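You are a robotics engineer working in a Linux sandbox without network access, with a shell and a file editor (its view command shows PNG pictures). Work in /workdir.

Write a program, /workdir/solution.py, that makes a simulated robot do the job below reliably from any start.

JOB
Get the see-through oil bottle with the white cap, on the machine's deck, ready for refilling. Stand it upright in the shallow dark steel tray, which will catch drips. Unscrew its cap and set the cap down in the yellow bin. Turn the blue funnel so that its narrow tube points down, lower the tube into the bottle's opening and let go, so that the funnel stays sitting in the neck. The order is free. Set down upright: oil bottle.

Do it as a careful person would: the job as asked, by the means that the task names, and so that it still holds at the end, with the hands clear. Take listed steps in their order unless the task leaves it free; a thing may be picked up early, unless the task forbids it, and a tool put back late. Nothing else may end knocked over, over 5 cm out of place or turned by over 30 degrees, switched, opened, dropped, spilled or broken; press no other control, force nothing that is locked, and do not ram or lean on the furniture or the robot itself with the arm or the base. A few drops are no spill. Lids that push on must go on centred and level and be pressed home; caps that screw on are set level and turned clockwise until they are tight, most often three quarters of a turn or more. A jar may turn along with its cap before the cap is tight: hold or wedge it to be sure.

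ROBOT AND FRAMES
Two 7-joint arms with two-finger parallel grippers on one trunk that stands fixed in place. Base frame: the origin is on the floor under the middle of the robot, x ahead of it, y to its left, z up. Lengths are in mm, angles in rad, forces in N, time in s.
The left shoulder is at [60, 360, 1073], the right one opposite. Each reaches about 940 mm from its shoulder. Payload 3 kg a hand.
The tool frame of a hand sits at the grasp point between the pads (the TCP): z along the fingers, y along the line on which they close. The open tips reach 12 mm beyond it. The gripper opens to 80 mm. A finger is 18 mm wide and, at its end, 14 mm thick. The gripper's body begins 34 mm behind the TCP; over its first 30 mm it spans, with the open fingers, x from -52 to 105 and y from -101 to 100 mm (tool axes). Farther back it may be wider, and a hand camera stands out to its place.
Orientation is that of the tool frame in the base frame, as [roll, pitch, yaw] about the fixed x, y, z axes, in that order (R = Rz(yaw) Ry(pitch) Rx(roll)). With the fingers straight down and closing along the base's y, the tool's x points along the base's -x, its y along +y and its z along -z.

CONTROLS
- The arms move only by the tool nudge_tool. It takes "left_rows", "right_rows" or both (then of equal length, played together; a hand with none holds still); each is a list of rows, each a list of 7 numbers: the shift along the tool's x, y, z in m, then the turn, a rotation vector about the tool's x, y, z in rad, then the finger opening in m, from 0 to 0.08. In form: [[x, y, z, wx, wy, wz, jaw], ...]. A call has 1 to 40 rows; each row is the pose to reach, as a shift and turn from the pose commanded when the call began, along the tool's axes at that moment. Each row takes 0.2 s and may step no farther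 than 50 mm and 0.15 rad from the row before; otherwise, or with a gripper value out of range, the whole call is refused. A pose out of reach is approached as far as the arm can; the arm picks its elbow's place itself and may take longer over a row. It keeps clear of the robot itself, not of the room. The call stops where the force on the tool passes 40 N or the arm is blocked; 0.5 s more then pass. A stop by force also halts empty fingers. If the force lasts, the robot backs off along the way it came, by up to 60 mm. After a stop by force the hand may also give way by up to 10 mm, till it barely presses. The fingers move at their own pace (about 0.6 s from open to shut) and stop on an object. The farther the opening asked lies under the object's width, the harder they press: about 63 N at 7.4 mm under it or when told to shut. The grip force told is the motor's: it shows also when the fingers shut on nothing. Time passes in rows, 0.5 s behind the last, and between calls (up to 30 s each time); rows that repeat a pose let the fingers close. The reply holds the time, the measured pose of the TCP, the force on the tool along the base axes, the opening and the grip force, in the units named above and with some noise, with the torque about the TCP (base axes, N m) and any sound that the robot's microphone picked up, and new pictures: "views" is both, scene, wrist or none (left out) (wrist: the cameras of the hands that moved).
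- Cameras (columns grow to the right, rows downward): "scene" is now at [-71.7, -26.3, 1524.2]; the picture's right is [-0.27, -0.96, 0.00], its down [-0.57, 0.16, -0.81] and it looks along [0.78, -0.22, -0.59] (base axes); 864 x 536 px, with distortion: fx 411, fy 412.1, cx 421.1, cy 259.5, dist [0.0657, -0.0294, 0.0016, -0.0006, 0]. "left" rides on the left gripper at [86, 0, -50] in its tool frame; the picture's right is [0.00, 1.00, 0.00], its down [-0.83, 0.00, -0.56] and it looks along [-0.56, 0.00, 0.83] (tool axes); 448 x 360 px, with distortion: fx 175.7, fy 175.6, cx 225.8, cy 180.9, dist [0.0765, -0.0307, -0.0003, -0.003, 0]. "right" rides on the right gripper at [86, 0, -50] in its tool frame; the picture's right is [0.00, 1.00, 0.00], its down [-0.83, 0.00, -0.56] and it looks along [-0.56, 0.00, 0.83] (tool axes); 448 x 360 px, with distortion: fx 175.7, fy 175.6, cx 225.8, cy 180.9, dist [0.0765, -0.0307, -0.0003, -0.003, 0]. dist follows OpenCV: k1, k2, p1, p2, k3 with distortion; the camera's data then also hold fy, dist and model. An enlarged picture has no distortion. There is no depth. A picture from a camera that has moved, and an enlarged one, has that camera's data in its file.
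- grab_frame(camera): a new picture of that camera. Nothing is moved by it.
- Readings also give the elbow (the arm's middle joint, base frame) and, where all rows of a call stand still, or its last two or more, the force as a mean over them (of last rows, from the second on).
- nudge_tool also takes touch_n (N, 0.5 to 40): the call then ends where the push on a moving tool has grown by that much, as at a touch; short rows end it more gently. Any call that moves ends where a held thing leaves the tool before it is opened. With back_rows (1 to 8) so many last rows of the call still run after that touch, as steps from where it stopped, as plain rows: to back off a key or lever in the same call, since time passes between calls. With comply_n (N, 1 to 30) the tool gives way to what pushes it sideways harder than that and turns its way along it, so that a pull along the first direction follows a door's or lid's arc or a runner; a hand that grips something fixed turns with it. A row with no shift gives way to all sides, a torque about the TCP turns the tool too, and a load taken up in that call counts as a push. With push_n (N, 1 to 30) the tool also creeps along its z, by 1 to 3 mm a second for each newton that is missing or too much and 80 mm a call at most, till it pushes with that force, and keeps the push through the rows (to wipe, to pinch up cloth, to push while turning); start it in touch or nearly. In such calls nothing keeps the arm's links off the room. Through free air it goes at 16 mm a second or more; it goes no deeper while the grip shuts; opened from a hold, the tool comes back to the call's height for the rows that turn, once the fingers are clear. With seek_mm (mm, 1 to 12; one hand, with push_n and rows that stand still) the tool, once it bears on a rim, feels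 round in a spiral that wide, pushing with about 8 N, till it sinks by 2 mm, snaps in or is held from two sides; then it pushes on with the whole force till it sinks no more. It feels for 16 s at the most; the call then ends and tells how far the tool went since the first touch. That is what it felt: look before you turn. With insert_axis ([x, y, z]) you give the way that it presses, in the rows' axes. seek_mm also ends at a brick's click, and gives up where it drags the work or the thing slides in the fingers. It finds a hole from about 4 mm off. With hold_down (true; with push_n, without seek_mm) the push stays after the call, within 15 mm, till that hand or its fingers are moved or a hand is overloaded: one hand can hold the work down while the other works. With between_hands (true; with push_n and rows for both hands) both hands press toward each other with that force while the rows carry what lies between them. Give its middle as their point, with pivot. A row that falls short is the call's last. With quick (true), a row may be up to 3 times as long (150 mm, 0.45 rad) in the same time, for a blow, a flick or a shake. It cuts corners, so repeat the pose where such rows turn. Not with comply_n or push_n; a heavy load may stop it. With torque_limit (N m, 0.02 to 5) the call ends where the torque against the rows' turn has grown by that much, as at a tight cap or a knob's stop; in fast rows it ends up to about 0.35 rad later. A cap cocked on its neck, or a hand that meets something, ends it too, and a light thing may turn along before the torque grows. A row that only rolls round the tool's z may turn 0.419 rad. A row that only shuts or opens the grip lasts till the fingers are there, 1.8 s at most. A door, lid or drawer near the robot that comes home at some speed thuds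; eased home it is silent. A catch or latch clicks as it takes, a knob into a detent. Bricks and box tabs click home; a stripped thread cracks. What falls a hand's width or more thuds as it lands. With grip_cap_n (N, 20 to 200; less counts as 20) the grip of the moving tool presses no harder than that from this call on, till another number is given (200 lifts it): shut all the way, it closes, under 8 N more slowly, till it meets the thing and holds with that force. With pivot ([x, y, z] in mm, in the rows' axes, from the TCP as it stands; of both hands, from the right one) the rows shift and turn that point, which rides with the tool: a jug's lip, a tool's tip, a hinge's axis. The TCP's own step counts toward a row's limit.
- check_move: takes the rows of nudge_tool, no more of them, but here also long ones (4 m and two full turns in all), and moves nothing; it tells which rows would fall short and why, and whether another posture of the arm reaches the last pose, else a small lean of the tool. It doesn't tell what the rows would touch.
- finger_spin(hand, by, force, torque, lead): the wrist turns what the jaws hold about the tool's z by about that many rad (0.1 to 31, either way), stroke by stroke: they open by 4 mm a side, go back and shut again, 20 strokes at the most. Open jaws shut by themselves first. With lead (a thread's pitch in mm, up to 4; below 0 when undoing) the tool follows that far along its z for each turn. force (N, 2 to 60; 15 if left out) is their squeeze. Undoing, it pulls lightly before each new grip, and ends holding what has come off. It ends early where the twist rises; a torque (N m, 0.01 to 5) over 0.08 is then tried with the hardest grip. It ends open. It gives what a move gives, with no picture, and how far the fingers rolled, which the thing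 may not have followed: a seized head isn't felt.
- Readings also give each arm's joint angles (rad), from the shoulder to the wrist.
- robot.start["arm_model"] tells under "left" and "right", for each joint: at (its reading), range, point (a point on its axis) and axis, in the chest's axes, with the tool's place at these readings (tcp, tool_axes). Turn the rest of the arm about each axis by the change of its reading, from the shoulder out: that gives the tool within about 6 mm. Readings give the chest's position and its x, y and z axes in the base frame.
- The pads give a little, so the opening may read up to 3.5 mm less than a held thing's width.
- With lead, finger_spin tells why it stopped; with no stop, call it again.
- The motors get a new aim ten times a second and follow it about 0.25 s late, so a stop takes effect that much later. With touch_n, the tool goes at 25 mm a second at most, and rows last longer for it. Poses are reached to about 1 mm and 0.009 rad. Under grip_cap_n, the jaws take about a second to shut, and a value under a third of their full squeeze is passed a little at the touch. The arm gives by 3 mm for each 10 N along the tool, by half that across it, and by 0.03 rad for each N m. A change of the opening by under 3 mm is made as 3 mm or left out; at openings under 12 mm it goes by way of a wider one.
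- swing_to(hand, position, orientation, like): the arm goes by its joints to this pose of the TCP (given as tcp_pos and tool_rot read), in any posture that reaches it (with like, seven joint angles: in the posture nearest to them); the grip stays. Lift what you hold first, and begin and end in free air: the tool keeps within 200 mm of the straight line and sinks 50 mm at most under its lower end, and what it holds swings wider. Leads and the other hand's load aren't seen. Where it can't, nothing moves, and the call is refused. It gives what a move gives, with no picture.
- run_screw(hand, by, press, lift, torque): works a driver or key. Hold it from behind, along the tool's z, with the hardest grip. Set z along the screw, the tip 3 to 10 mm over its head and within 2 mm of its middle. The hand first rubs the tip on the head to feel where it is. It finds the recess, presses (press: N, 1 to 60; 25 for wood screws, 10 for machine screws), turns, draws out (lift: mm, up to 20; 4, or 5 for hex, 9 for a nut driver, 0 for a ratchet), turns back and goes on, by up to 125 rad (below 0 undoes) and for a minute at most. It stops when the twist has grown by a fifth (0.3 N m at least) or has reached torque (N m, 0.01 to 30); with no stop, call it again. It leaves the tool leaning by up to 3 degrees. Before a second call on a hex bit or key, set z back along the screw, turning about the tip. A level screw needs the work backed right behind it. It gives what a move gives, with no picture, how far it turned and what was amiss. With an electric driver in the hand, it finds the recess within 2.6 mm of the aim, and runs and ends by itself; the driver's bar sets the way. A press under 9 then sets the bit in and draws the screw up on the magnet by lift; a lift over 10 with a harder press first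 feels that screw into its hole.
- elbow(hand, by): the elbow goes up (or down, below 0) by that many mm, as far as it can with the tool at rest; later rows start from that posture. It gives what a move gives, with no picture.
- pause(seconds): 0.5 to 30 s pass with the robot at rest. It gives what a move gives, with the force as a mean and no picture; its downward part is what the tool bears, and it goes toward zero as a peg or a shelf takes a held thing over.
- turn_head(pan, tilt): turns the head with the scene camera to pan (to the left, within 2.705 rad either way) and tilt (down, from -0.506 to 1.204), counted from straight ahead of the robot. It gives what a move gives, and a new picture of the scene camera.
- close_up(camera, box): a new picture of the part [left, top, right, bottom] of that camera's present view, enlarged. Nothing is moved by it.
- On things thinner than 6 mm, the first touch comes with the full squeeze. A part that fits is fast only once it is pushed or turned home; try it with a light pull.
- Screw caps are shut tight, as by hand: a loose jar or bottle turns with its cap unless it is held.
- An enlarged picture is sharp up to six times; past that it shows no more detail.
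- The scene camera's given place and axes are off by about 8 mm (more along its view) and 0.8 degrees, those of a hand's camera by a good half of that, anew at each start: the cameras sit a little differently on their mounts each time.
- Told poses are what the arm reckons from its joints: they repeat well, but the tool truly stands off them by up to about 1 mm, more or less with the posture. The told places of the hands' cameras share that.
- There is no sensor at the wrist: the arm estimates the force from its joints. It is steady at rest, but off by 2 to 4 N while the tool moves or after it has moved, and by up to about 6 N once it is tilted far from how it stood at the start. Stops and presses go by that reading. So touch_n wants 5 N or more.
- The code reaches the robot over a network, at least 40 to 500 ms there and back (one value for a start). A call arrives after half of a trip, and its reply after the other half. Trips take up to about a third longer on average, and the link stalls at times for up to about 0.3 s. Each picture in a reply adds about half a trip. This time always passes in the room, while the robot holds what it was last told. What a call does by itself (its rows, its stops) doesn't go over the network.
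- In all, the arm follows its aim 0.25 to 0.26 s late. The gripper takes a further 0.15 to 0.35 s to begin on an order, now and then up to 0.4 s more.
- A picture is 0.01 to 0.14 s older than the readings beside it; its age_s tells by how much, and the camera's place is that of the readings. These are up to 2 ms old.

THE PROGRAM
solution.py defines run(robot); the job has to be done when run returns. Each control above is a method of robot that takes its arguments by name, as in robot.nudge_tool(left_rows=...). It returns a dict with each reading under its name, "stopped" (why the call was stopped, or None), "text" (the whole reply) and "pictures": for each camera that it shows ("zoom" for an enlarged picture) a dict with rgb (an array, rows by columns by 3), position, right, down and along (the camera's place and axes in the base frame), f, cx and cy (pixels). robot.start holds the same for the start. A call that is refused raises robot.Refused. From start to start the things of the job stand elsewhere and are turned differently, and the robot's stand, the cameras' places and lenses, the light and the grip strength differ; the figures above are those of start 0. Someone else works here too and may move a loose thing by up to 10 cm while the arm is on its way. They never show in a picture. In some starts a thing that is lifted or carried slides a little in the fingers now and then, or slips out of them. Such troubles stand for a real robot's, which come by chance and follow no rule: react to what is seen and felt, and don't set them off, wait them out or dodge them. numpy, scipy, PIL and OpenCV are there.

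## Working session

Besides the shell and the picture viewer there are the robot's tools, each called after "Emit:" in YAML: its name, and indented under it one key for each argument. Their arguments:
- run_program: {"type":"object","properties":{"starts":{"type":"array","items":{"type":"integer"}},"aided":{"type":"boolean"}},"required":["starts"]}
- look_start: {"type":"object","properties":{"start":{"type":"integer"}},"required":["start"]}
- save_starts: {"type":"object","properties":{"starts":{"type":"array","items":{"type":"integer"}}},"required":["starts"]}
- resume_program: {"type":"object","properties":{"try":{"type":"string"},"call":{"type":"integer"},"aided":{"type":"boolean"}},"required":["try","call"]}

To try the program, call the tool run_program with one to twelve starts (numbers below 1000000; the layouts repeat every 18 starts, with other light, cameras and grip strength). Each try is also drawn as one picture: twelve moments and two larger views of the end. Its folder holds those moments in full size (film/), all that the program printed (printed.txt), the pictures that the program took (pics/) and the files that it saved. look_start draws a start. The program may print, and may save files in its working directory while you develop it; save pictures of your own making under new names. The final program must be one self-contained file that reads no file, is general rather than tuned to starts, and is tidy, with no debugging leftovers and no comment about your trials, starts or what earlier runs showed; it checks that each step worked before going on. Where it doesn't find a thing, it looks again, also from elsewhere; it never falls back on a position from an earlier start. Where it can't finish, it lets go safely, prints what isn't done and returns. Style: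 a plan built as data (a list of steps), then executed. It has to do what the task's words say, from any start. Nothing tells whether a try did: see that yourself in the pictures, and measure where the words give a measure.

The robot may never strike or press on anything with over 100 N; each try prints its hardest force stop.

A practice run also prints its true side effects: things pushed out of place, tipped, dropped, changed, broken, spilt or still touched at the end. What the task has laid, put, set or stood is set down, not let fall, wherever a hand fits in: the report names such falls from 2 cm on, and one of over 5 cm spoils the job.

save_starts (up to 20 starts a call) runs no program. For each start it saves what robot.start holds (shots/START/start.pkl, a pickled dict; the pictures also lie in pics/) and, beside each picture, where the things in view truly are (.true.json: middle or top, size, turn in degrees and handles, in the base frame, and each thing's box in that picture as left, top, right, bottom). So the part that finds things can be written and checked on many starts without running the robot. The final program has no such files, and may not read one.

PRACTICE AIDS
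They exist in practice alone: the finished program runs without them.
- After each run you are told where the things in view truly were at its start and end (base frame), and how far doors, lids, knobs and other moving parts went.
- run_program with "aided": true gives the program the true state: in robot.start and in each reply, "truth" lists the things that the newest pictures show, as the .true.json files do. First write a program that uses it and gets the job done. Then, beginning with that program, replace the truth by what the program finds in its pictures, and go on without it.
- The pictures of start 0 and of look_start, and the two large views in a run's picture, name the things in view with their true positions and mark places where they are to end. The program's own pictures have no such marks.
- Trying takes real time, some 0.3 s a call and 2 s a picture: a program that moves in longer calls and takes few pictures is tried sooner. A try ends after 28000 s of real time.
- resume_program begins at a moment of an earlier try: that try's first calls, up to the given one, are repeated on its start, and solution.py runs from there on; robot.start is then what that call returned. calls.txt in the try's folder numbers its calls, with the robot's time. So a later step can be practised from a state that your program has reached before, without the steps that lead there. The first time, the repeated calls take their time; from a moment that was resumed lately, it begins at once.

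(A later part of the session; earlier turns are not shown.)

```bash
cd /workdir && n=$(grep -n "funnel has slipped" runs/052_start412/log.txt | head -1 | cut -d: -f1); sed -n "$((n-30)),\$p" runs/052_start412/log.txt | cut -c1-230 | grep -v " n4 " | head -190
```

```text
      * lube oil bottle cap [774.0, -75.0, 879.0] 9.0 4
257 r t721.4 n5 [773.7 -76.6 931.0] F[0.9 0.7 -0.9] w32.2/68.4 q[0.52 0.88 -0.23 1.1 0.19 1.18 1.86]
      * lube oil bottle cap [774.0, -75.0, 925.0] 9.0 4
258 r t731.5 n17 [807.8 -474.1 1029.2] F[0.6 -0.5 1.2] w32.2/68.1 q[0.06 0.88 -0.24 0.87 -0.15 1.5 0.28]
      * lube oil bottle cap [805.0, -477.0, 1023.0] 80.0 21
   259 see bin x1 ok q1.08/0.00 n1 [ 837.5 -446.7  860.8] tilt 0.0 yaw 54 err [0.5 1.3 0.8] dtilt 0.0
260 r t733.0 n2 [807.5 -477.6 998.8] F[-1.2 -1.2 -1.3] w32.2/68.3 q[0.06 0.88 -0.24 0.94 -0.16 1.43 0.29]
      * lube oil bottle cap [805.0, -480.0, 993.0] 81.0 21
261 r t739.0 n23 [808.3 -477.5 909.4] F[-0.6 -1.3 2.0] w32.2/67.6 q[0.06 0.95 -0.23 1.05 -0.16 1.26 0.34]
      * lube oil bottle cap [805.0, -480.0, 903.0] 81.0 21
      * lube oil bottle cap [807.0, -480.0, 872.0] 81.0 0
263 r t743.3 n9 [807.1 -474.2 1029.2] F[0.0 1.3 0.4] w46.3/0.1 q[0.06 0.88 -0.24 0.87 -0.15 1.5 0.28]
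264 r t747.4 n17 [841.5 -402.2 1011.1] F[-0.4 0.3 -1.2] w46.3/0.1 q[0.12 0.96 -0.08 0.82 -0.54 1.44 -1.41]
   265 see bin x1 ok q1.10/0.00 n1 [ 837.2 -445.6  860.1] tilt 0.0 yaw 54 err [0.2 2.4 0.1] dtilt 0.0
   265 see cap x1 ok q0.88/0.15 n5 [ 807.1 -477.2  872. ] tilt 0.0 yaw 0 err [ 0.1  2.8 -0. ] dtilt 0.0
cpu 40.7
== turn the funnel over
266 r t751.9 n16 [727.4 -182.1 1027.9] F[-0.9 3.2 0.2] w43.4/0.1 q[0.08 0.3 0.18 2.14 -0.02 -0.08 -0.05]
   267 see funnel x1 ok q1.05/0.00 n1 [ 778.5 -165.2  860. ] tilt 0.0 yaw 87 err [ 1.  -0.2  0.5] dtilt 0.0
269 r t757.2 n9 [777.1 -165.2 960.7] F[-0.3 1.2 -0.8] w43.4/0.2 q[0.37 0.55 -0.11 1.94 0.01 -0.12 0.08]
   270 see funnel x1 ok q0.97/0.00 n1 [ 777.7 -164.7  860. ] tilt 0.0 yaw 90 err [-0.3  0.3  0.5] dtilt 0.0
272 r t760.5 n2 [776.7 -165.2 970.6] F[-0.9 2.3 0.1] w16.0/67.8 q[0.37 0.53 -0.11 1.94 0.01 -0.11 0.07]
      * funnel [778.0, -156.0, 932.0] 89.0 0
273 r t762.5 n5 [777.1 -165.3 1015.6] F[-0.3 2.4 0.4] w16.0/68.1 q[0.38 0.45 -0.12 1.94 0.0 -0.02 0.07]
      * funnel [778.0, -155.0, 977.0] 89.0 0
274 r t766.7 n24 [734.6 -186.6 1076.7] F[0.5 2.8 1.7] w0.0/51.9 q[-0.96 0.74 1.39 2.03 0.87 0.06 0.61] >> stopped in row 18 (right hand): the held thing left the tool; the commanded pose is now the measured one
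      * funnel [717.0, -273.0, 904.0] -61.0 106
TROUBLE the funnel has slipped out of the right hand
      * funnel [731.0, -301.0, 885.0] -58.0 113
280 r t779.8 n16 [559.9 -400.8 1250.0] F[-0.1 0.9 -0.6] w43.9/0.1 q[-2.19 0.48 2.32 1.96 -0.38 1.35 0.21]
281 l t782.1 n8 [559.2 399.9 1250.6] F[0.2 -1.8 -2.3] w79.9/0.2 q[-0.02 -0.3 -0.05 1.98 0.0 1.29 -0.08]
cpu 1.4
== turn the funnel over
284 r t786.3 n8 [690.4 -130.1 1248.9] F[0.1 0.3 1.2] w43.9/0.0 q[-2.14 -0.55 2.13 1.09 0.45 1.65 0.14]
286 l t788.9 n8 [689.4 171.2 1249.9] F[-0.6 -0.6 -0.8] w79.9/0.1 q[0.18 0.32 0.16 1.2 -0.08 1.56 0.33]
   287 see funnel x3 ok q0.85/0.28 n31 [ 785.9 -284.9  914.5] tilt 112.0 yaw -160 err [-5.9  5.5 15.3] dtilt -1.0 BAD
288 r t815.9 n11 [642.8 -312.5 939.9] F[-1.2 3.6 1.5] w43.9/0.1 q[-2.17 -0.32 2.31 2.25 2.45 0.32 -2.26]
   289 see funnel x1 ok q1.01/0.00 n1 [ 785.3 -284.4  918.8] tilt 114.2 yaw -57 err [2.2 0.9 1.5] dtilt 1.2
291 r t821.1 n9 [703.6 -298.5 882.8] F[-0.5 3.1 -1.9] w43.9/0.1 q[-2.25 -0.64 2.37 2.05 2.58 0.43 -2.22]
   292 see funnel x1 NO q0.27/0.18 n6 [ 706.8 -365.1  902.5] tilt 122.4 yaw -167 err [ 21.6 -51.7 -24.4] dtilt 9.4
TROUBLE the funnel is not to be seen
294 r t828.5 n9 [643.2 -310.6 936.9] F[-1.3 0.3 -1.9] w58.0/0.2 q[-2.11 -0.35 2.24 2.26 2.58 0.36 -2.38]
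301 l t842.2 n8 [560.0 400.3 1249.5] F[-1.9 -0.3 -1.4] w79.9/0.1 q[-0.04 -0.29 -0.04 1.98 0.0 1.28 -0.08]
cpu 29.2
== stand the bottle in the tray
304 r t846.3 n8 [691.0 -130.6 1250.6] F[-0.5 -0.6 -1.1] w58.0/0.1 q[0.3 0.39 0.08 1.1 -0.06 1.6 0.38]
306 l t848.8 n8 [689.7 170.6 1250.1] F[0.8 0.0 -1.7] w79.9/0.0 q[0.17 0.33 0.17 1.19 -0.08 1.57 0.33]
   307 see bottle x3 ok q0.86/0.39 n16 [724.2 140.6 864.4] tilt 0.1 yaw 37 err [ 0.3 -1.2  0.4] dtilt 0.1
   307 see funnel x3 ok q1.12/0.00 n1 [ 785.1 -284.7  916.5] tilt 112.2 yaw -161 err [-6.7  5.8 17.2] dtilt -0.8 BAD
cpu 1.7
== turn the funnel over
308 r t853.7 n10 [695.7 -305.1 977.9] F[1.0 0.7 0.5] w43.9/0.1 q[0.05 0.31 0.03 1.93 0.1 0.78 -0.18]
   309 see funnel x1 ok q1.09/0.00 n1 [ 784.3 -284.4  917.5] tilt 114.7 yaw -161 err [-6.7  6.  15.4] dtilt 1.7 BAD
310 r t857.0 n5 [697.6 -301.5 921.6] F[0.2 3.1 0.4] w43.9/0.1 q[0.04 0.39 0.04 2.0 0.12 0.6 -0.2]
311 r t859.5 n9 [703.6 -297.5 881.4] F[0.5 1.5 1.7] w43.9/0.1 q[0.04 0.48 0.04 1.97 0.12 0.53 -0.2]
      * funnel [739.0, -295.0, 884.0] -61.0 113
   312 see funnel x1 ok q0.85/0.62 n6 [ 791.1 -280.5  917.1] tilt 113.3 yaw -160 err [-8.5  5.1 17.5] dtilt 0.3 BAD
313 r t866.3 n11 [691.0 -304.7 975.2] F[1.3 -0.3 1.1] w43.9/0.1 q[0.04 0.29 0.03 2.0 0.1 0.7 -0.18]
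314 r t869.4 n5 [663.0 -305.6 957.0] F[0.9 0.5 0.7] w43.9/0.0 q[-0.48 0.28 0.7 2.34 0.83 -0.14 -0.87]
   315 see funnel x1 ok q1.06/0.00 n1 [ 794.2 -280.2  916.4] tilt 114.2 yaw -59 err [2.6 0.7 0.2] dtilt 1.2
316 r t872.4 n5 [686.7 -294.8 912.5] F[-0.8 2.8 0.4] w43.9/0.1 q[-0.26 0.45 0.52 2.24 0.82 -0.26 -0.87]
317 r t874.9 n9 [711.3 -291.0 881.8] F[-0.2 2.6 0.2] w43.9/0.0 q[-0.25 0.59 0.52 2.12 0.85 -0.31 -0.96]
   318 see funnel x1 ok q0.95/0.64 n6 [ 793.  -279.4  916.3] tilt 113.3 yaw -60 err [1.  0.8 1. ] dtilt 0.3
320 r t881.1 n2 [711.5 -291.5 891.2] F[0.0 1.0 -0.3] w16.7/67.9 q[-0.22 0.55 0.49 2.12 0.87 -0.29 -0.96]
      * funnel [739.0, -295.0, 894.0] -62.0 112
321 r t883.3 n6 [690.4 -270.9 936.3] F[-0.8 1.7 0.2] w16.7/67.6 q[-0.01 0.38 0.32 2.2 0.98 -0.2 -0.93]
      * funnel [718.0, -275.0, 939.0] -62.0 112
322 r t893.6 n34 [723.3 -185.3 1136.1] F[-4.6 3.1 -6.5] w16.4/67.4 q[0.7 0.97 -0.37 1.52 -2.23 2.29 1.34] >> the right wrist leant on something, up to 44 N stops so far: 1, the hardest at 40 N stopped in row 34 (right hand): the f
      * funnel [729.0, -166.0, 1158.0] -169.0 121
TROUBLE the right hand stopped: stopped in row 34 (right hand): the force on the tool passed its limit at 40 N (the readings are from after the stop); the commanded pose is now the measured one
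324 r t897.2 n7 [712.8 -399.7 1228.9] F[-3.3 2.0 -1.1] w16.4/68.0 q[0.57 0.66 -0.55 1.84 -2.31 2.16 1.62] >> the right wrist leant on something, up to 6 N stops so far: 1, the hardest at 40 N
      * funnel [719.0, -380.0, 1252.0] -169.0 121
325 l t899.5 n8 [560.1 400.1 1249.6] F[-0.5 0.5 -1.7] w79.9/0.1 q[-0.04 -0.29 -0.04 1.98 0.01 1.28 -0.08] >> stops so far: 1, the hardest at 40 N
cpu 12.4
== turn the funnel over
326 r t905.2 n14 [721.9 -188.0 1136.1] F[-5.1 2.9 -2.3] w16.4/67.7 q[0.71 0.97 -0.38 1.52 -2.22 2.3 1.35] >> the right wrist leant on something, up to 50 N stops so far: 2, the hardest at 40 N stopped in row 14 (right hand): the a
      * funnel [729.0, -165.0, 1158.0] -173.0 115
TROUBLE the right hand stopped: stopped in row 14 (right hand): the arm was blocked (hand on something outside); the commanded pose is now the measured one
328 r t908.8 n7 [712.9 -399.8 1229.2] F[-5.9 3.2 -2.4] w16.2/67.7 q[0.58 0.67 -0.56 1.83 -2.3 2.16 1.63] >> the right wrist leant on something, up to 9 N stops so far: 2, the hardest at 40 N
      * funnel [720.0, -377.0, 1250.0] -175.0 113
329 l t909.6 n1 [560.1 400.3 1249.8] F[0.0 0.5 -1.4] w79.9/0.0 q[-0.04 -0.29 -0.04 1.98 0.0 1.28 -0.08] >> stops so far: 2, the hardest at 40 N
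330 r t919.0 n33 [691.5 -108.9 933.6] F[0.0 2.4 -0.2] w16.2/68.1 q[0.26 0.48 0.2 2.16 0.37 -0.3 -0.38] >> stops so far: 2, the hardest at 40 N
      * funnel [722.0, -105.0, 945.0] -38.0 127
      * lid [780.0, 80.0, 608.0] -90.0 0
331 r t922.5 n15 [691.7 -110.0 886.4] F[-1.7 3.6 1.5] w16.2/67.9 q[0.18 0.61 0.29 2.13 0.4 -0.39 -0.46] >> stops so far: 2, the hardest at 40 N stopped in row 14 (right hand): the force on the tool changed by as much as was asked;
      * funnel [722.0, -106.0, 897.0] -38.0 127
      * penetrating oil can [780.0, 80.0, 536.0] -90.0 0
332 r t923.3 n1 [691.6 -109.8 888.2] F[-0.1 2.6 0.9] w16.2/68.5 q[0.18 0.6 0.29 2.13 0.4 -0.39 -0.46] >> stops so far: 2, the hardest at 40 N
      * funnel [723.0, -107.0, 887.0] -51.0 113
      * funnel [725.0, -113.0, 884.0] -49.0 113
337 r t932.4 n9 [641.6 -129.3 949.3] F[-0.1 1.5 -0.8] w48.2/0.1 q[0.09 0.35 0.37 2.36 0.38 -0.36 -0.4] >> stops so far: 2, the hardest at 40 N
338 r t935.5 n12 [688.7 -400.3 1250.4] F[0.9 2.2 -1.3] w48.2/0.0 q[0.1 0.2 -0.2 1.36 0.04 1.5 -0.09] >> stops so far: 2, the hardest at 40 N
340 r t938.0 n8 [690.8 -129.5 1249.8] F[0.4 -0.9 -0.6] w48.2/0.1 q[0.38 0.38 -0.03 1.1 -0.02 1.59 0.35] >> stops so far: 2, the hardest at 40 N
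342 l t940.5 n8 [690.0 169.5 1249.3] F[-0.6 0.0 -0.2] w79.9/0.0 q[0.16 0.32 0.18 1.2 -0.08 1.56 0.33] >> stops so far: 2, the hardest at 40 N
   343 see funnel x3 ok q0.96/0.00 n1 [774.9 -86.9 916.8] tilt 112.5 yaw -127 err [-7.   2.7 17.9] dtilt -0.5 BAD
cpu 4.8
== stand the bottle in the tray
344 r t943.4 n8 [690.2 -399.8 1249.8] F[-0.3 0.5 -0.3] w48.2/0.0 q[0.08 0.21 -0.17 1.36 0.04 1.51 -0.09] >> stops so far: 2, the hardest at 40 N
346 r t946.2 n8 [690.2 -129.2 1250.6] F[-1.7 0.2 1.1] w48.2/0.0 q[0.36 0.39 0.0 1.09 -0.02 1.6 0.36] >> stops so far: 2, the hardest at 40 N
348 l t947.3 n1 [690.7 169.5 1249.8] F[0.7 -0.4 -1.0] w79.9/0.0 q[0.16 0.33 0.18 1.19 -0.08 1.56 0.33] >> stops so far: 2, the hardest at 40 N
   349 see bottle x3 ok q0.85/0.34 n16 [724.2 140.6 864.4] tilt 0.1 yaw 37 err [ 0.3 -1.2  0.4] dtilt 0.1
cpu 1.4
== clear the hands
352 r t954.4 n9 [559.6 -399.8 1250.7] F[-0.8 0.2 1.4] w62.3/0.0 q[0.2 -0.3 -0.24 1.98 -0.07 1.28 -0.03] >> stops so far: 2, the hardest at 40 N
353 l t956.7 n8 [559.2 399.2 1250.6] F[-0.8 -1.3 -0.6] w79.9/0.0 q[-0.05 -0.29 -0.03 1.97 0.0 1.29 -0.08] >> stops so far: 2, the hardest at 40 N
cpu 0.1
== turn the funnel over
354 r t962.2 n12 [652.8 -129.2 960.7] F[-0.9 3.2 -1.8] w44.3/0.3 q[0.52 0.29 -0.17 2.3 -0.11 -0.1 0.15] >> stops so far: 2, the hardest at 40 N
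   355 see funnel x1 ok q1.07/0.00 n1 [776.5 -85.8 917.4] tilt 114.9 yaw -131 err [-4.7  3.9 15.9] dtilt 1.9 BAD
356 r t965.4 n5 [674.4 -122.4 911.5] F[1.0 2.2 0.0] w44.3/0.2 q[0.54 0.46 -0.19 2.22 -0.1 -0.23 0.15] >> stops so far: 2, the hardest at 40 N
357 r t967.7 n8 [699.2 -115.4 881.0] F[1.9 2.9 1.0] w44.3/0.1 q[0.5 0.58 -0.16 2.11 -0.11 -0.24 0.16] >> stops so far: 2, the hardest at 40 N
   358 see funnel x1 ok q0.87/0.50 n6 [774.3 -87.5 916.8] tilt 113.5 yaw -130 err [-7.2  1.9 16.8] dtilt 0.5 BAD
360 r t973.9 n2 [699.3 -115.4 890.8] F[1.4 1.5 -0.5] w16.7/68.0 q[0.5 0.56 -0.16 2.11 -0.11 -0.22 0.16] >> stops so far: 2, the hardest at 40 N
      * funnel [725.0, -113.0, 894.0] -49.0 112
361 r t975.9 n5 [699.2 -115.8 935.4] F[-0.5 3.0 -0.9] w16.7/68.0 q[0.5 0.45 -0.15 2.13 -0.11 -0.14 0.15] >> stops so far: 2, the hardest at 40 N
      * funnel [725.0, -114.0, 939.0] -49.0 112
362 r t988.6 n34 [721.3 -187.8 1136.0] F[-5.0 3.8 -0.2] w15.7/68.0 q[0.65 0.96 -0.3 1.51 -2.29 2.34 1.31] >> the right wrist leant on something, up to 39 N stops so far: 3, the hardest at 40 N stopped in row 34 (right hand): the a
      * funnel [732.0, -161.0, 1163.0] -169.0 121
TROUBLE the right hand stopped: stopped in row 34 (right hand): the arm was blocked (hand on something outside); the commanded pose is now the measured one
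364 r t992.1 n7 [712.7 -400.1 1228.8] F[-4.1 3.9 -1.2] w15.7/68.0 q[0.5 0.65 -0.47 1.83 -2.35 2.2 1.59] >> the right wrist leant on something, up to 6 N stops so far: 3, the hardest at 40 N
      * funnel [723.0, -373.0, 1255.0] -169.0 121
365 l t993.0 n1 [559.6 400.0 1249.9] F[0.3 0.8 -1.6] w79.9/0.1 q[-0.05 -0.29 -0.03 1.97 0.0 1.29 -0.08] >> stops so far: 3, the hardest at 40 N
cpu 11.3
== clear the hands
366 r t1002.4 n33 [692.5 -107.6 933.2] F[0.2 2.6 0.2] w14.8/67.5 q[0.32 0.48 0.1 2.17 0.2 -0.3 -0.21] >> stops so far: 3, the hardest at 40 N
      * funnel [741.0, -96.0, 946.0] -48.0 112
367 r t1006.5 n15 [692.7 -106.2 874.8] F[0.8 0.9 3.3] w14.8/68.3 q[0.24 0.63 0.21 2.12 0.3 -0.4 -0.34] >> stops so far: 3, the hardest at 40 N stopped in row 15 (right hand): the force on the tool changed by as much as was asked; 
      * funnel [741.0, -95.0, 888.0] -48.0 112
368 r t1007.4 n1 [692.0 -105.2 875.6] F[-0.5 1.8 1.3] w14.8/67.4 q[0.25 0.63 0.21 2.12 0.3 -0.4 -0.34] >> stops so far: 3, the hardest at 40 N
369 r t1008.2 n1 [693.0 -107.1 874.9] F[-2.0 1.3 1.4] w14.8/68.2 q[0.22 0.63 0.22 2.12 0.28 -0.4 -0.34] >> stops so far: 3, the hardest at 40 N
      * funnel [742.0, -96.0, 885.0] -46.0 113
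373 r t1016.1 n9 [644.0 -127.2 937.3] F[0.8 2.1 -0.6] w47.5/0.2 q[0.17 0.38 0.28 2.35 0.27 -0.38 -0.3] >> stops so far: 3, the hardest at 40 N
374 r t1020.0 n12 [691.3 -400.2 1248.9] F[-1.3 1.6 1.1] w47.5/0.1 q[-0.06 0.21 -0.01 1.36 0.0 1.5 -0.06] >> stops so far: 3, the hardest at 40 N
376 r t1023.3 n8 [689.5 -130.9 1250.8] F[0.0 0.3 -1.6] w47.5/0.0 q[0.25 0.39 0.15 1.09 -0.08 1.61 0.38] >> stops so far: 3, the hardest at 40 N
378 l t1025.8 n8 [689.5 170.5 1249.8] F[0.2 -0.3 -0.5] w79.9/0.0 q[0.16 0.32 0.19 1.2 -0.08 1.56 0.33] >> stops so far: 3, the hardest at 40 N
   379 see funnel x3 ok q0.95/0.00 n1 [792.  -69.5 917. ] tilt 113.0 yaw -148 err [-7.2  3.9 16.7] dtilt 0.0 BAD
382 r t1032.1 n9 [560.6 -400.9 1249.2] F[-0.2 1.5 1.1] w61.6/0.0 q[-0.0 -0.29 -0.08 1.98 -0.0 1.28 -0.08] >> stops so far: 3, the hardest at 40 N
383 l t1034.4 n8 [559.7 399.1 1250.6] F[-0.4 -0.4 -0.9] w79.9/0.2 q[-0.06 -0.29 -0.02 1.97 0.0 1.29 -0.08] >> stops so far: 3, the hardest at 40 N
cpu 2.8
== turn the funnel over
384 r t1039.7 n12 [673.5 -121.8 957.3] F[-0.1 0.9 -0.4] w43.6/0.0 q[0.17 0.35 0.27 2.21 0.43 -0.08 -0.42] >> stops so far: 3, the hardest at 40 N
   385 see funnel x1 ok q1.06/0.00 n1 [793.1 -69.1 918. ] tilt 115.1 yaw -146 err [-5.5  4.6 15.5] dtilt 2.1 BAD
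386 r t1042.9 n5 [692.6 -111.8 911.6] F[-0.1 1.8 0.3] w43.6/0.0 q[0.07 0.52 0.38 2.13 0.39 -0.2 -0.45] >> stops so far: 3, the hardest at 40 N
387 r t1045.3 n9 [715.7 -97.8 881.1] F[0.0 2.1 1.6] w43.6/0.1 q[0.14 0.64 0.32 2.01 0.38 -0.2 -0.45] >> stops so far: 3, the hardest at 40 N
   388 see funnel x1 ok q0.97/0.00 n1 [790.5 -70.2 917. ] tilt 113.7 yaw -149 err [-8.4  3.1 16.1] dtilt 0.7 BAD
390 r t1048.6 n2 [716.1 -98.0 891.3] F[-2.0 2.0 0.8] w16.7/67.8 q[0.15 0.62 0.31 2.01 0.39 -0.18 -0.44] >> stops so far: 3, the hardest at 40 N
      * funnel [742.0, -96.0, 894.0] -47.0 113
391 r t1050.7 n5 [715.8 -98.2 936.2] F[-1.3 1.5 0.3] w16.7/68.2 q[0.19 0.51 0.26 2.03 0.4 -0.09 -0.41] >> stops so far: 3, the hardest at 40 N
      * funnel [742.0, -96.0, 939.0] -47.0 113
392 r t1061.2 n35 [722.0 -167.1 1199.7] F[-5.6 3.2 -1.7] w16.7/68.2 q[-0.08 0.65 0.28 1.83 2.61 2.15 -0.32] >> stops so far: 3, the hardest at 40 N
      * funnel [743.0, -152.0, 1205.0] 106.0 93
393 r t1064.2 n11 [723.0 -187.0 1141.0] F[-4.5 3.1 -3.0] w16.7/67.3 q[-0.06 1.32 0.53 0.99 2.37 2.51 0.38] >> the right wrist leant on something, up to 31 N stops so far: 4, the hardest at 40 N stopped in row 11 (right hand): the 
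      * funnel [724.0, -168.0, 1157.0] 165.0 122
TROUBLE the right hand stopped: stopped in row 11 (right hand): the arm was blocked (hand on something outside); the commanded pose is now the measured one
395 l t1067.9 n1 [559.8 400.4 1249.9] F[-0.6 -0.3 -0.2] w79.9/0.0 q[-0.06 -0.29 -0.02 1.97 0.0 1.29 -0.08] >> the right wrist leant on something, up to 6 N stops so far: 4, the hardest at 40 N
396 r t1078.5 n29 [700.3 -129.2 1199.8] F[-1.3 1.6 0.6] w16.7/68.0 q[-0.04 0.07 0.45 1.89 2.31 0.17 -1.39] >> the right wrist leant on something, up to 7 N stops so far: 4, the hardest at 40 N
      * funnel [724.0, -141.0, 1201.0] 0.0 117
397 r t1082.8 n18 [691.6 -106.5 944.3] F[-1.4 3.2 1.8] w16.7/67.6 q[0.25 0.41 0.12 2.07 -0.2 0.15 0.16] >> stops so far: 4, the hardest at 40 N
      * funnel [718.0, -104.0, 944.0] -54.0 106
398 r t1086.5 n15 [691.0 -108.0 888.6] F[-2.5 3.1 3.7] w16.6/68.4 q[0.29 0.52 0.06 2.07 -0.23 0.02 0.18] >> stops so far: 4, the hardest at 40 N
      * funnel [719.0, -105.0, 889.0] -51.0 108
      * funnel [720.0, -105.0, 885.0] -47.0 113
402 r t1094.3 n9 [655.7 -122.4 962.1] F[0.6 1.7 1.7] w47.5/0.1 q[0.2 0.28 0.16 2.22 -0.18 0.12 0.13] >> stops so far: 4, the hardest at 40 N
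403 r t1097.6 n12 [690.0 -399.3 1250.1] F[-0.8 0.7 0.7] w47.5/0.1 q[-0.12 0.21 0.07 1.35 -0.01 1.52 -0.05] >> stops so far: 4, the hardest at 40 N
405 r t1100.0 n8 [691.0 -130.4 1249.4] F[0.5 1.0 0.8] w47.5/0.1 q[0.21 0.39 0.22 1.1 -0.12 1.59 0.4] >> stops so far: 4, the hardest at 40 N
407 l t1102.5 n8 [691.1 170.9 1250.4] F[-0.2 -0.4 -1.3] w79.9/0.0 q[0.15 0.33 0.19 1.19 -0.08 1.57 0.34] >> stops so far: 4, the hardest at 40 N
   408 see funnel x3 ok q1.12/0.00 n1 [770.  -79.5 915.6] tilt 112.7 yaw -177 err [-8.1  5.4 15.7] dtilt -0.3 BAD
cpu 11.9
== stand the bottle in the tray
409 r t1105.3 n8 [691.0 -399.8 1249.8] F[0.9 -1.5 2.5] w47.5/0.0 q[-0.11 0.21 0.05 1.36 -0.01 1.5 -0.06] >> stops so far: 4, the hardest at 40 N
411 r t1107.8 n8 [689.5 -130.2 1250.1] F[-1.5 0.7 0.7] w47.5/0.0 q[0.22 0.39 0.2 1.1 -0.1 1.6 0.39] >> stops so far: 4, the hardest at 40 N
413 l t1108.9 n1 [689.8 170.6 1249.7] F[-0.7 -1.0 -2.0] w79.9/0.0 q[0.15 0.32 0.19 1.2 -0.08 1.56 0.33] >> stops so far: 4, the hardest at 40 N
   414 see bottle x3 ok q0.84/0.36 n16 [724.2 140.6 864.4] tilt 0.1 yaw 37 err [ 0.3 -1.2  0.4] dtilt 0.1
cpu 1.1
== clear the hands
417 r t1116.6 n9 [559.4 -398.6 1249.8] F[0.8 0.0 1.7] w61.6/0.2 q[-0.05 -0.29 -0.03 1.97 0.01 1.29 -0.08] >> stops so far: 4, the hardest at 40 N
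418 l t1118.9 n8 [560.2 399.7 1249.6] F[-1.6 -0.6 0.2] w79.9/0.0 q[-0.06 -0.29 -0.02 1.98 0.01 1.28 -0.09] >> stops so far: 4, the hardest at 40 N
cpu 0.1
== turn the funnel over
419 r t1124.8 n12 [650.7 -135.1 956.6] F[-0.9 3.0 2.1] w43.6/0.0 q[0.06 0.3 0.42 2.22 0.96 -0.04 -0.9] >> stops so far: 4, the hardest at 40 N
   420 see funnel x1 ok q1.04/0.00 n1 [769.9 -79.2 918. ] tilt 114.6 yaw -180 err [-7.8  6.3 16. ] dtilt 1.6 BAD
421 r t1127.8 n5 [669.8 -121.0 913.7] F[-1.7 1.9 0.6] w43.6/0.1 q[-0.07 0.52 0.61 2.12 0.97 -0.23 -1.02] >> stops so far: 4, the hardest at 40 N
422 r t1130.3 n9 [691.9 -107.8 881.9] F[-0.9 0.5 1.0] w43.6/0.0 q[-0.0 0.64 0.55 2.01 0.93 -0.25 -1.01] >> stops so far: 4, the hardest at 40 N
   423 see funnel x1 ok q0.98/0.00 n1 [767.8 -79.9 917.3] tilt 113.7 yaw -179 err [-10.1   5.1  16.2] dtilt 0.7 BAD
425 r t1133.5 n2 [692.1 -108.1 891.4] F[0.4 1.2 -0.3] w16.7/68.2 q[0.03 0.61 0.51 2.02 0.95 -0.22 -1.0] >> stops so far: 4, the hardest at 40 N
      * funnel [720.0, -106.0, 894.0] -47.0 113
426 r t1136.3 n5 [692.3 -108.2 935.5] F[-2.9 2.4 2.6] w16.7/67.7 q[0.21 0.46 0.3 2.05 0.95 -0.09 -0.91] >> stops so far: 4, the hardest at 40 N
      * funnel [720.0, -106.0, 938.0] -47.0 113
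427 r t1151.8 n31 [722.9 -185.9 1105.8] F[-4.3 3.2 -2.6] w16.7/67.6 q[0.91 0.73 -0.48 1.85 -2.09 1.85 1.55] >> stops so far: 4, the hardest at 40 N
      * funnel [732.0, -171.0, 1127.0] -129.0 119
```

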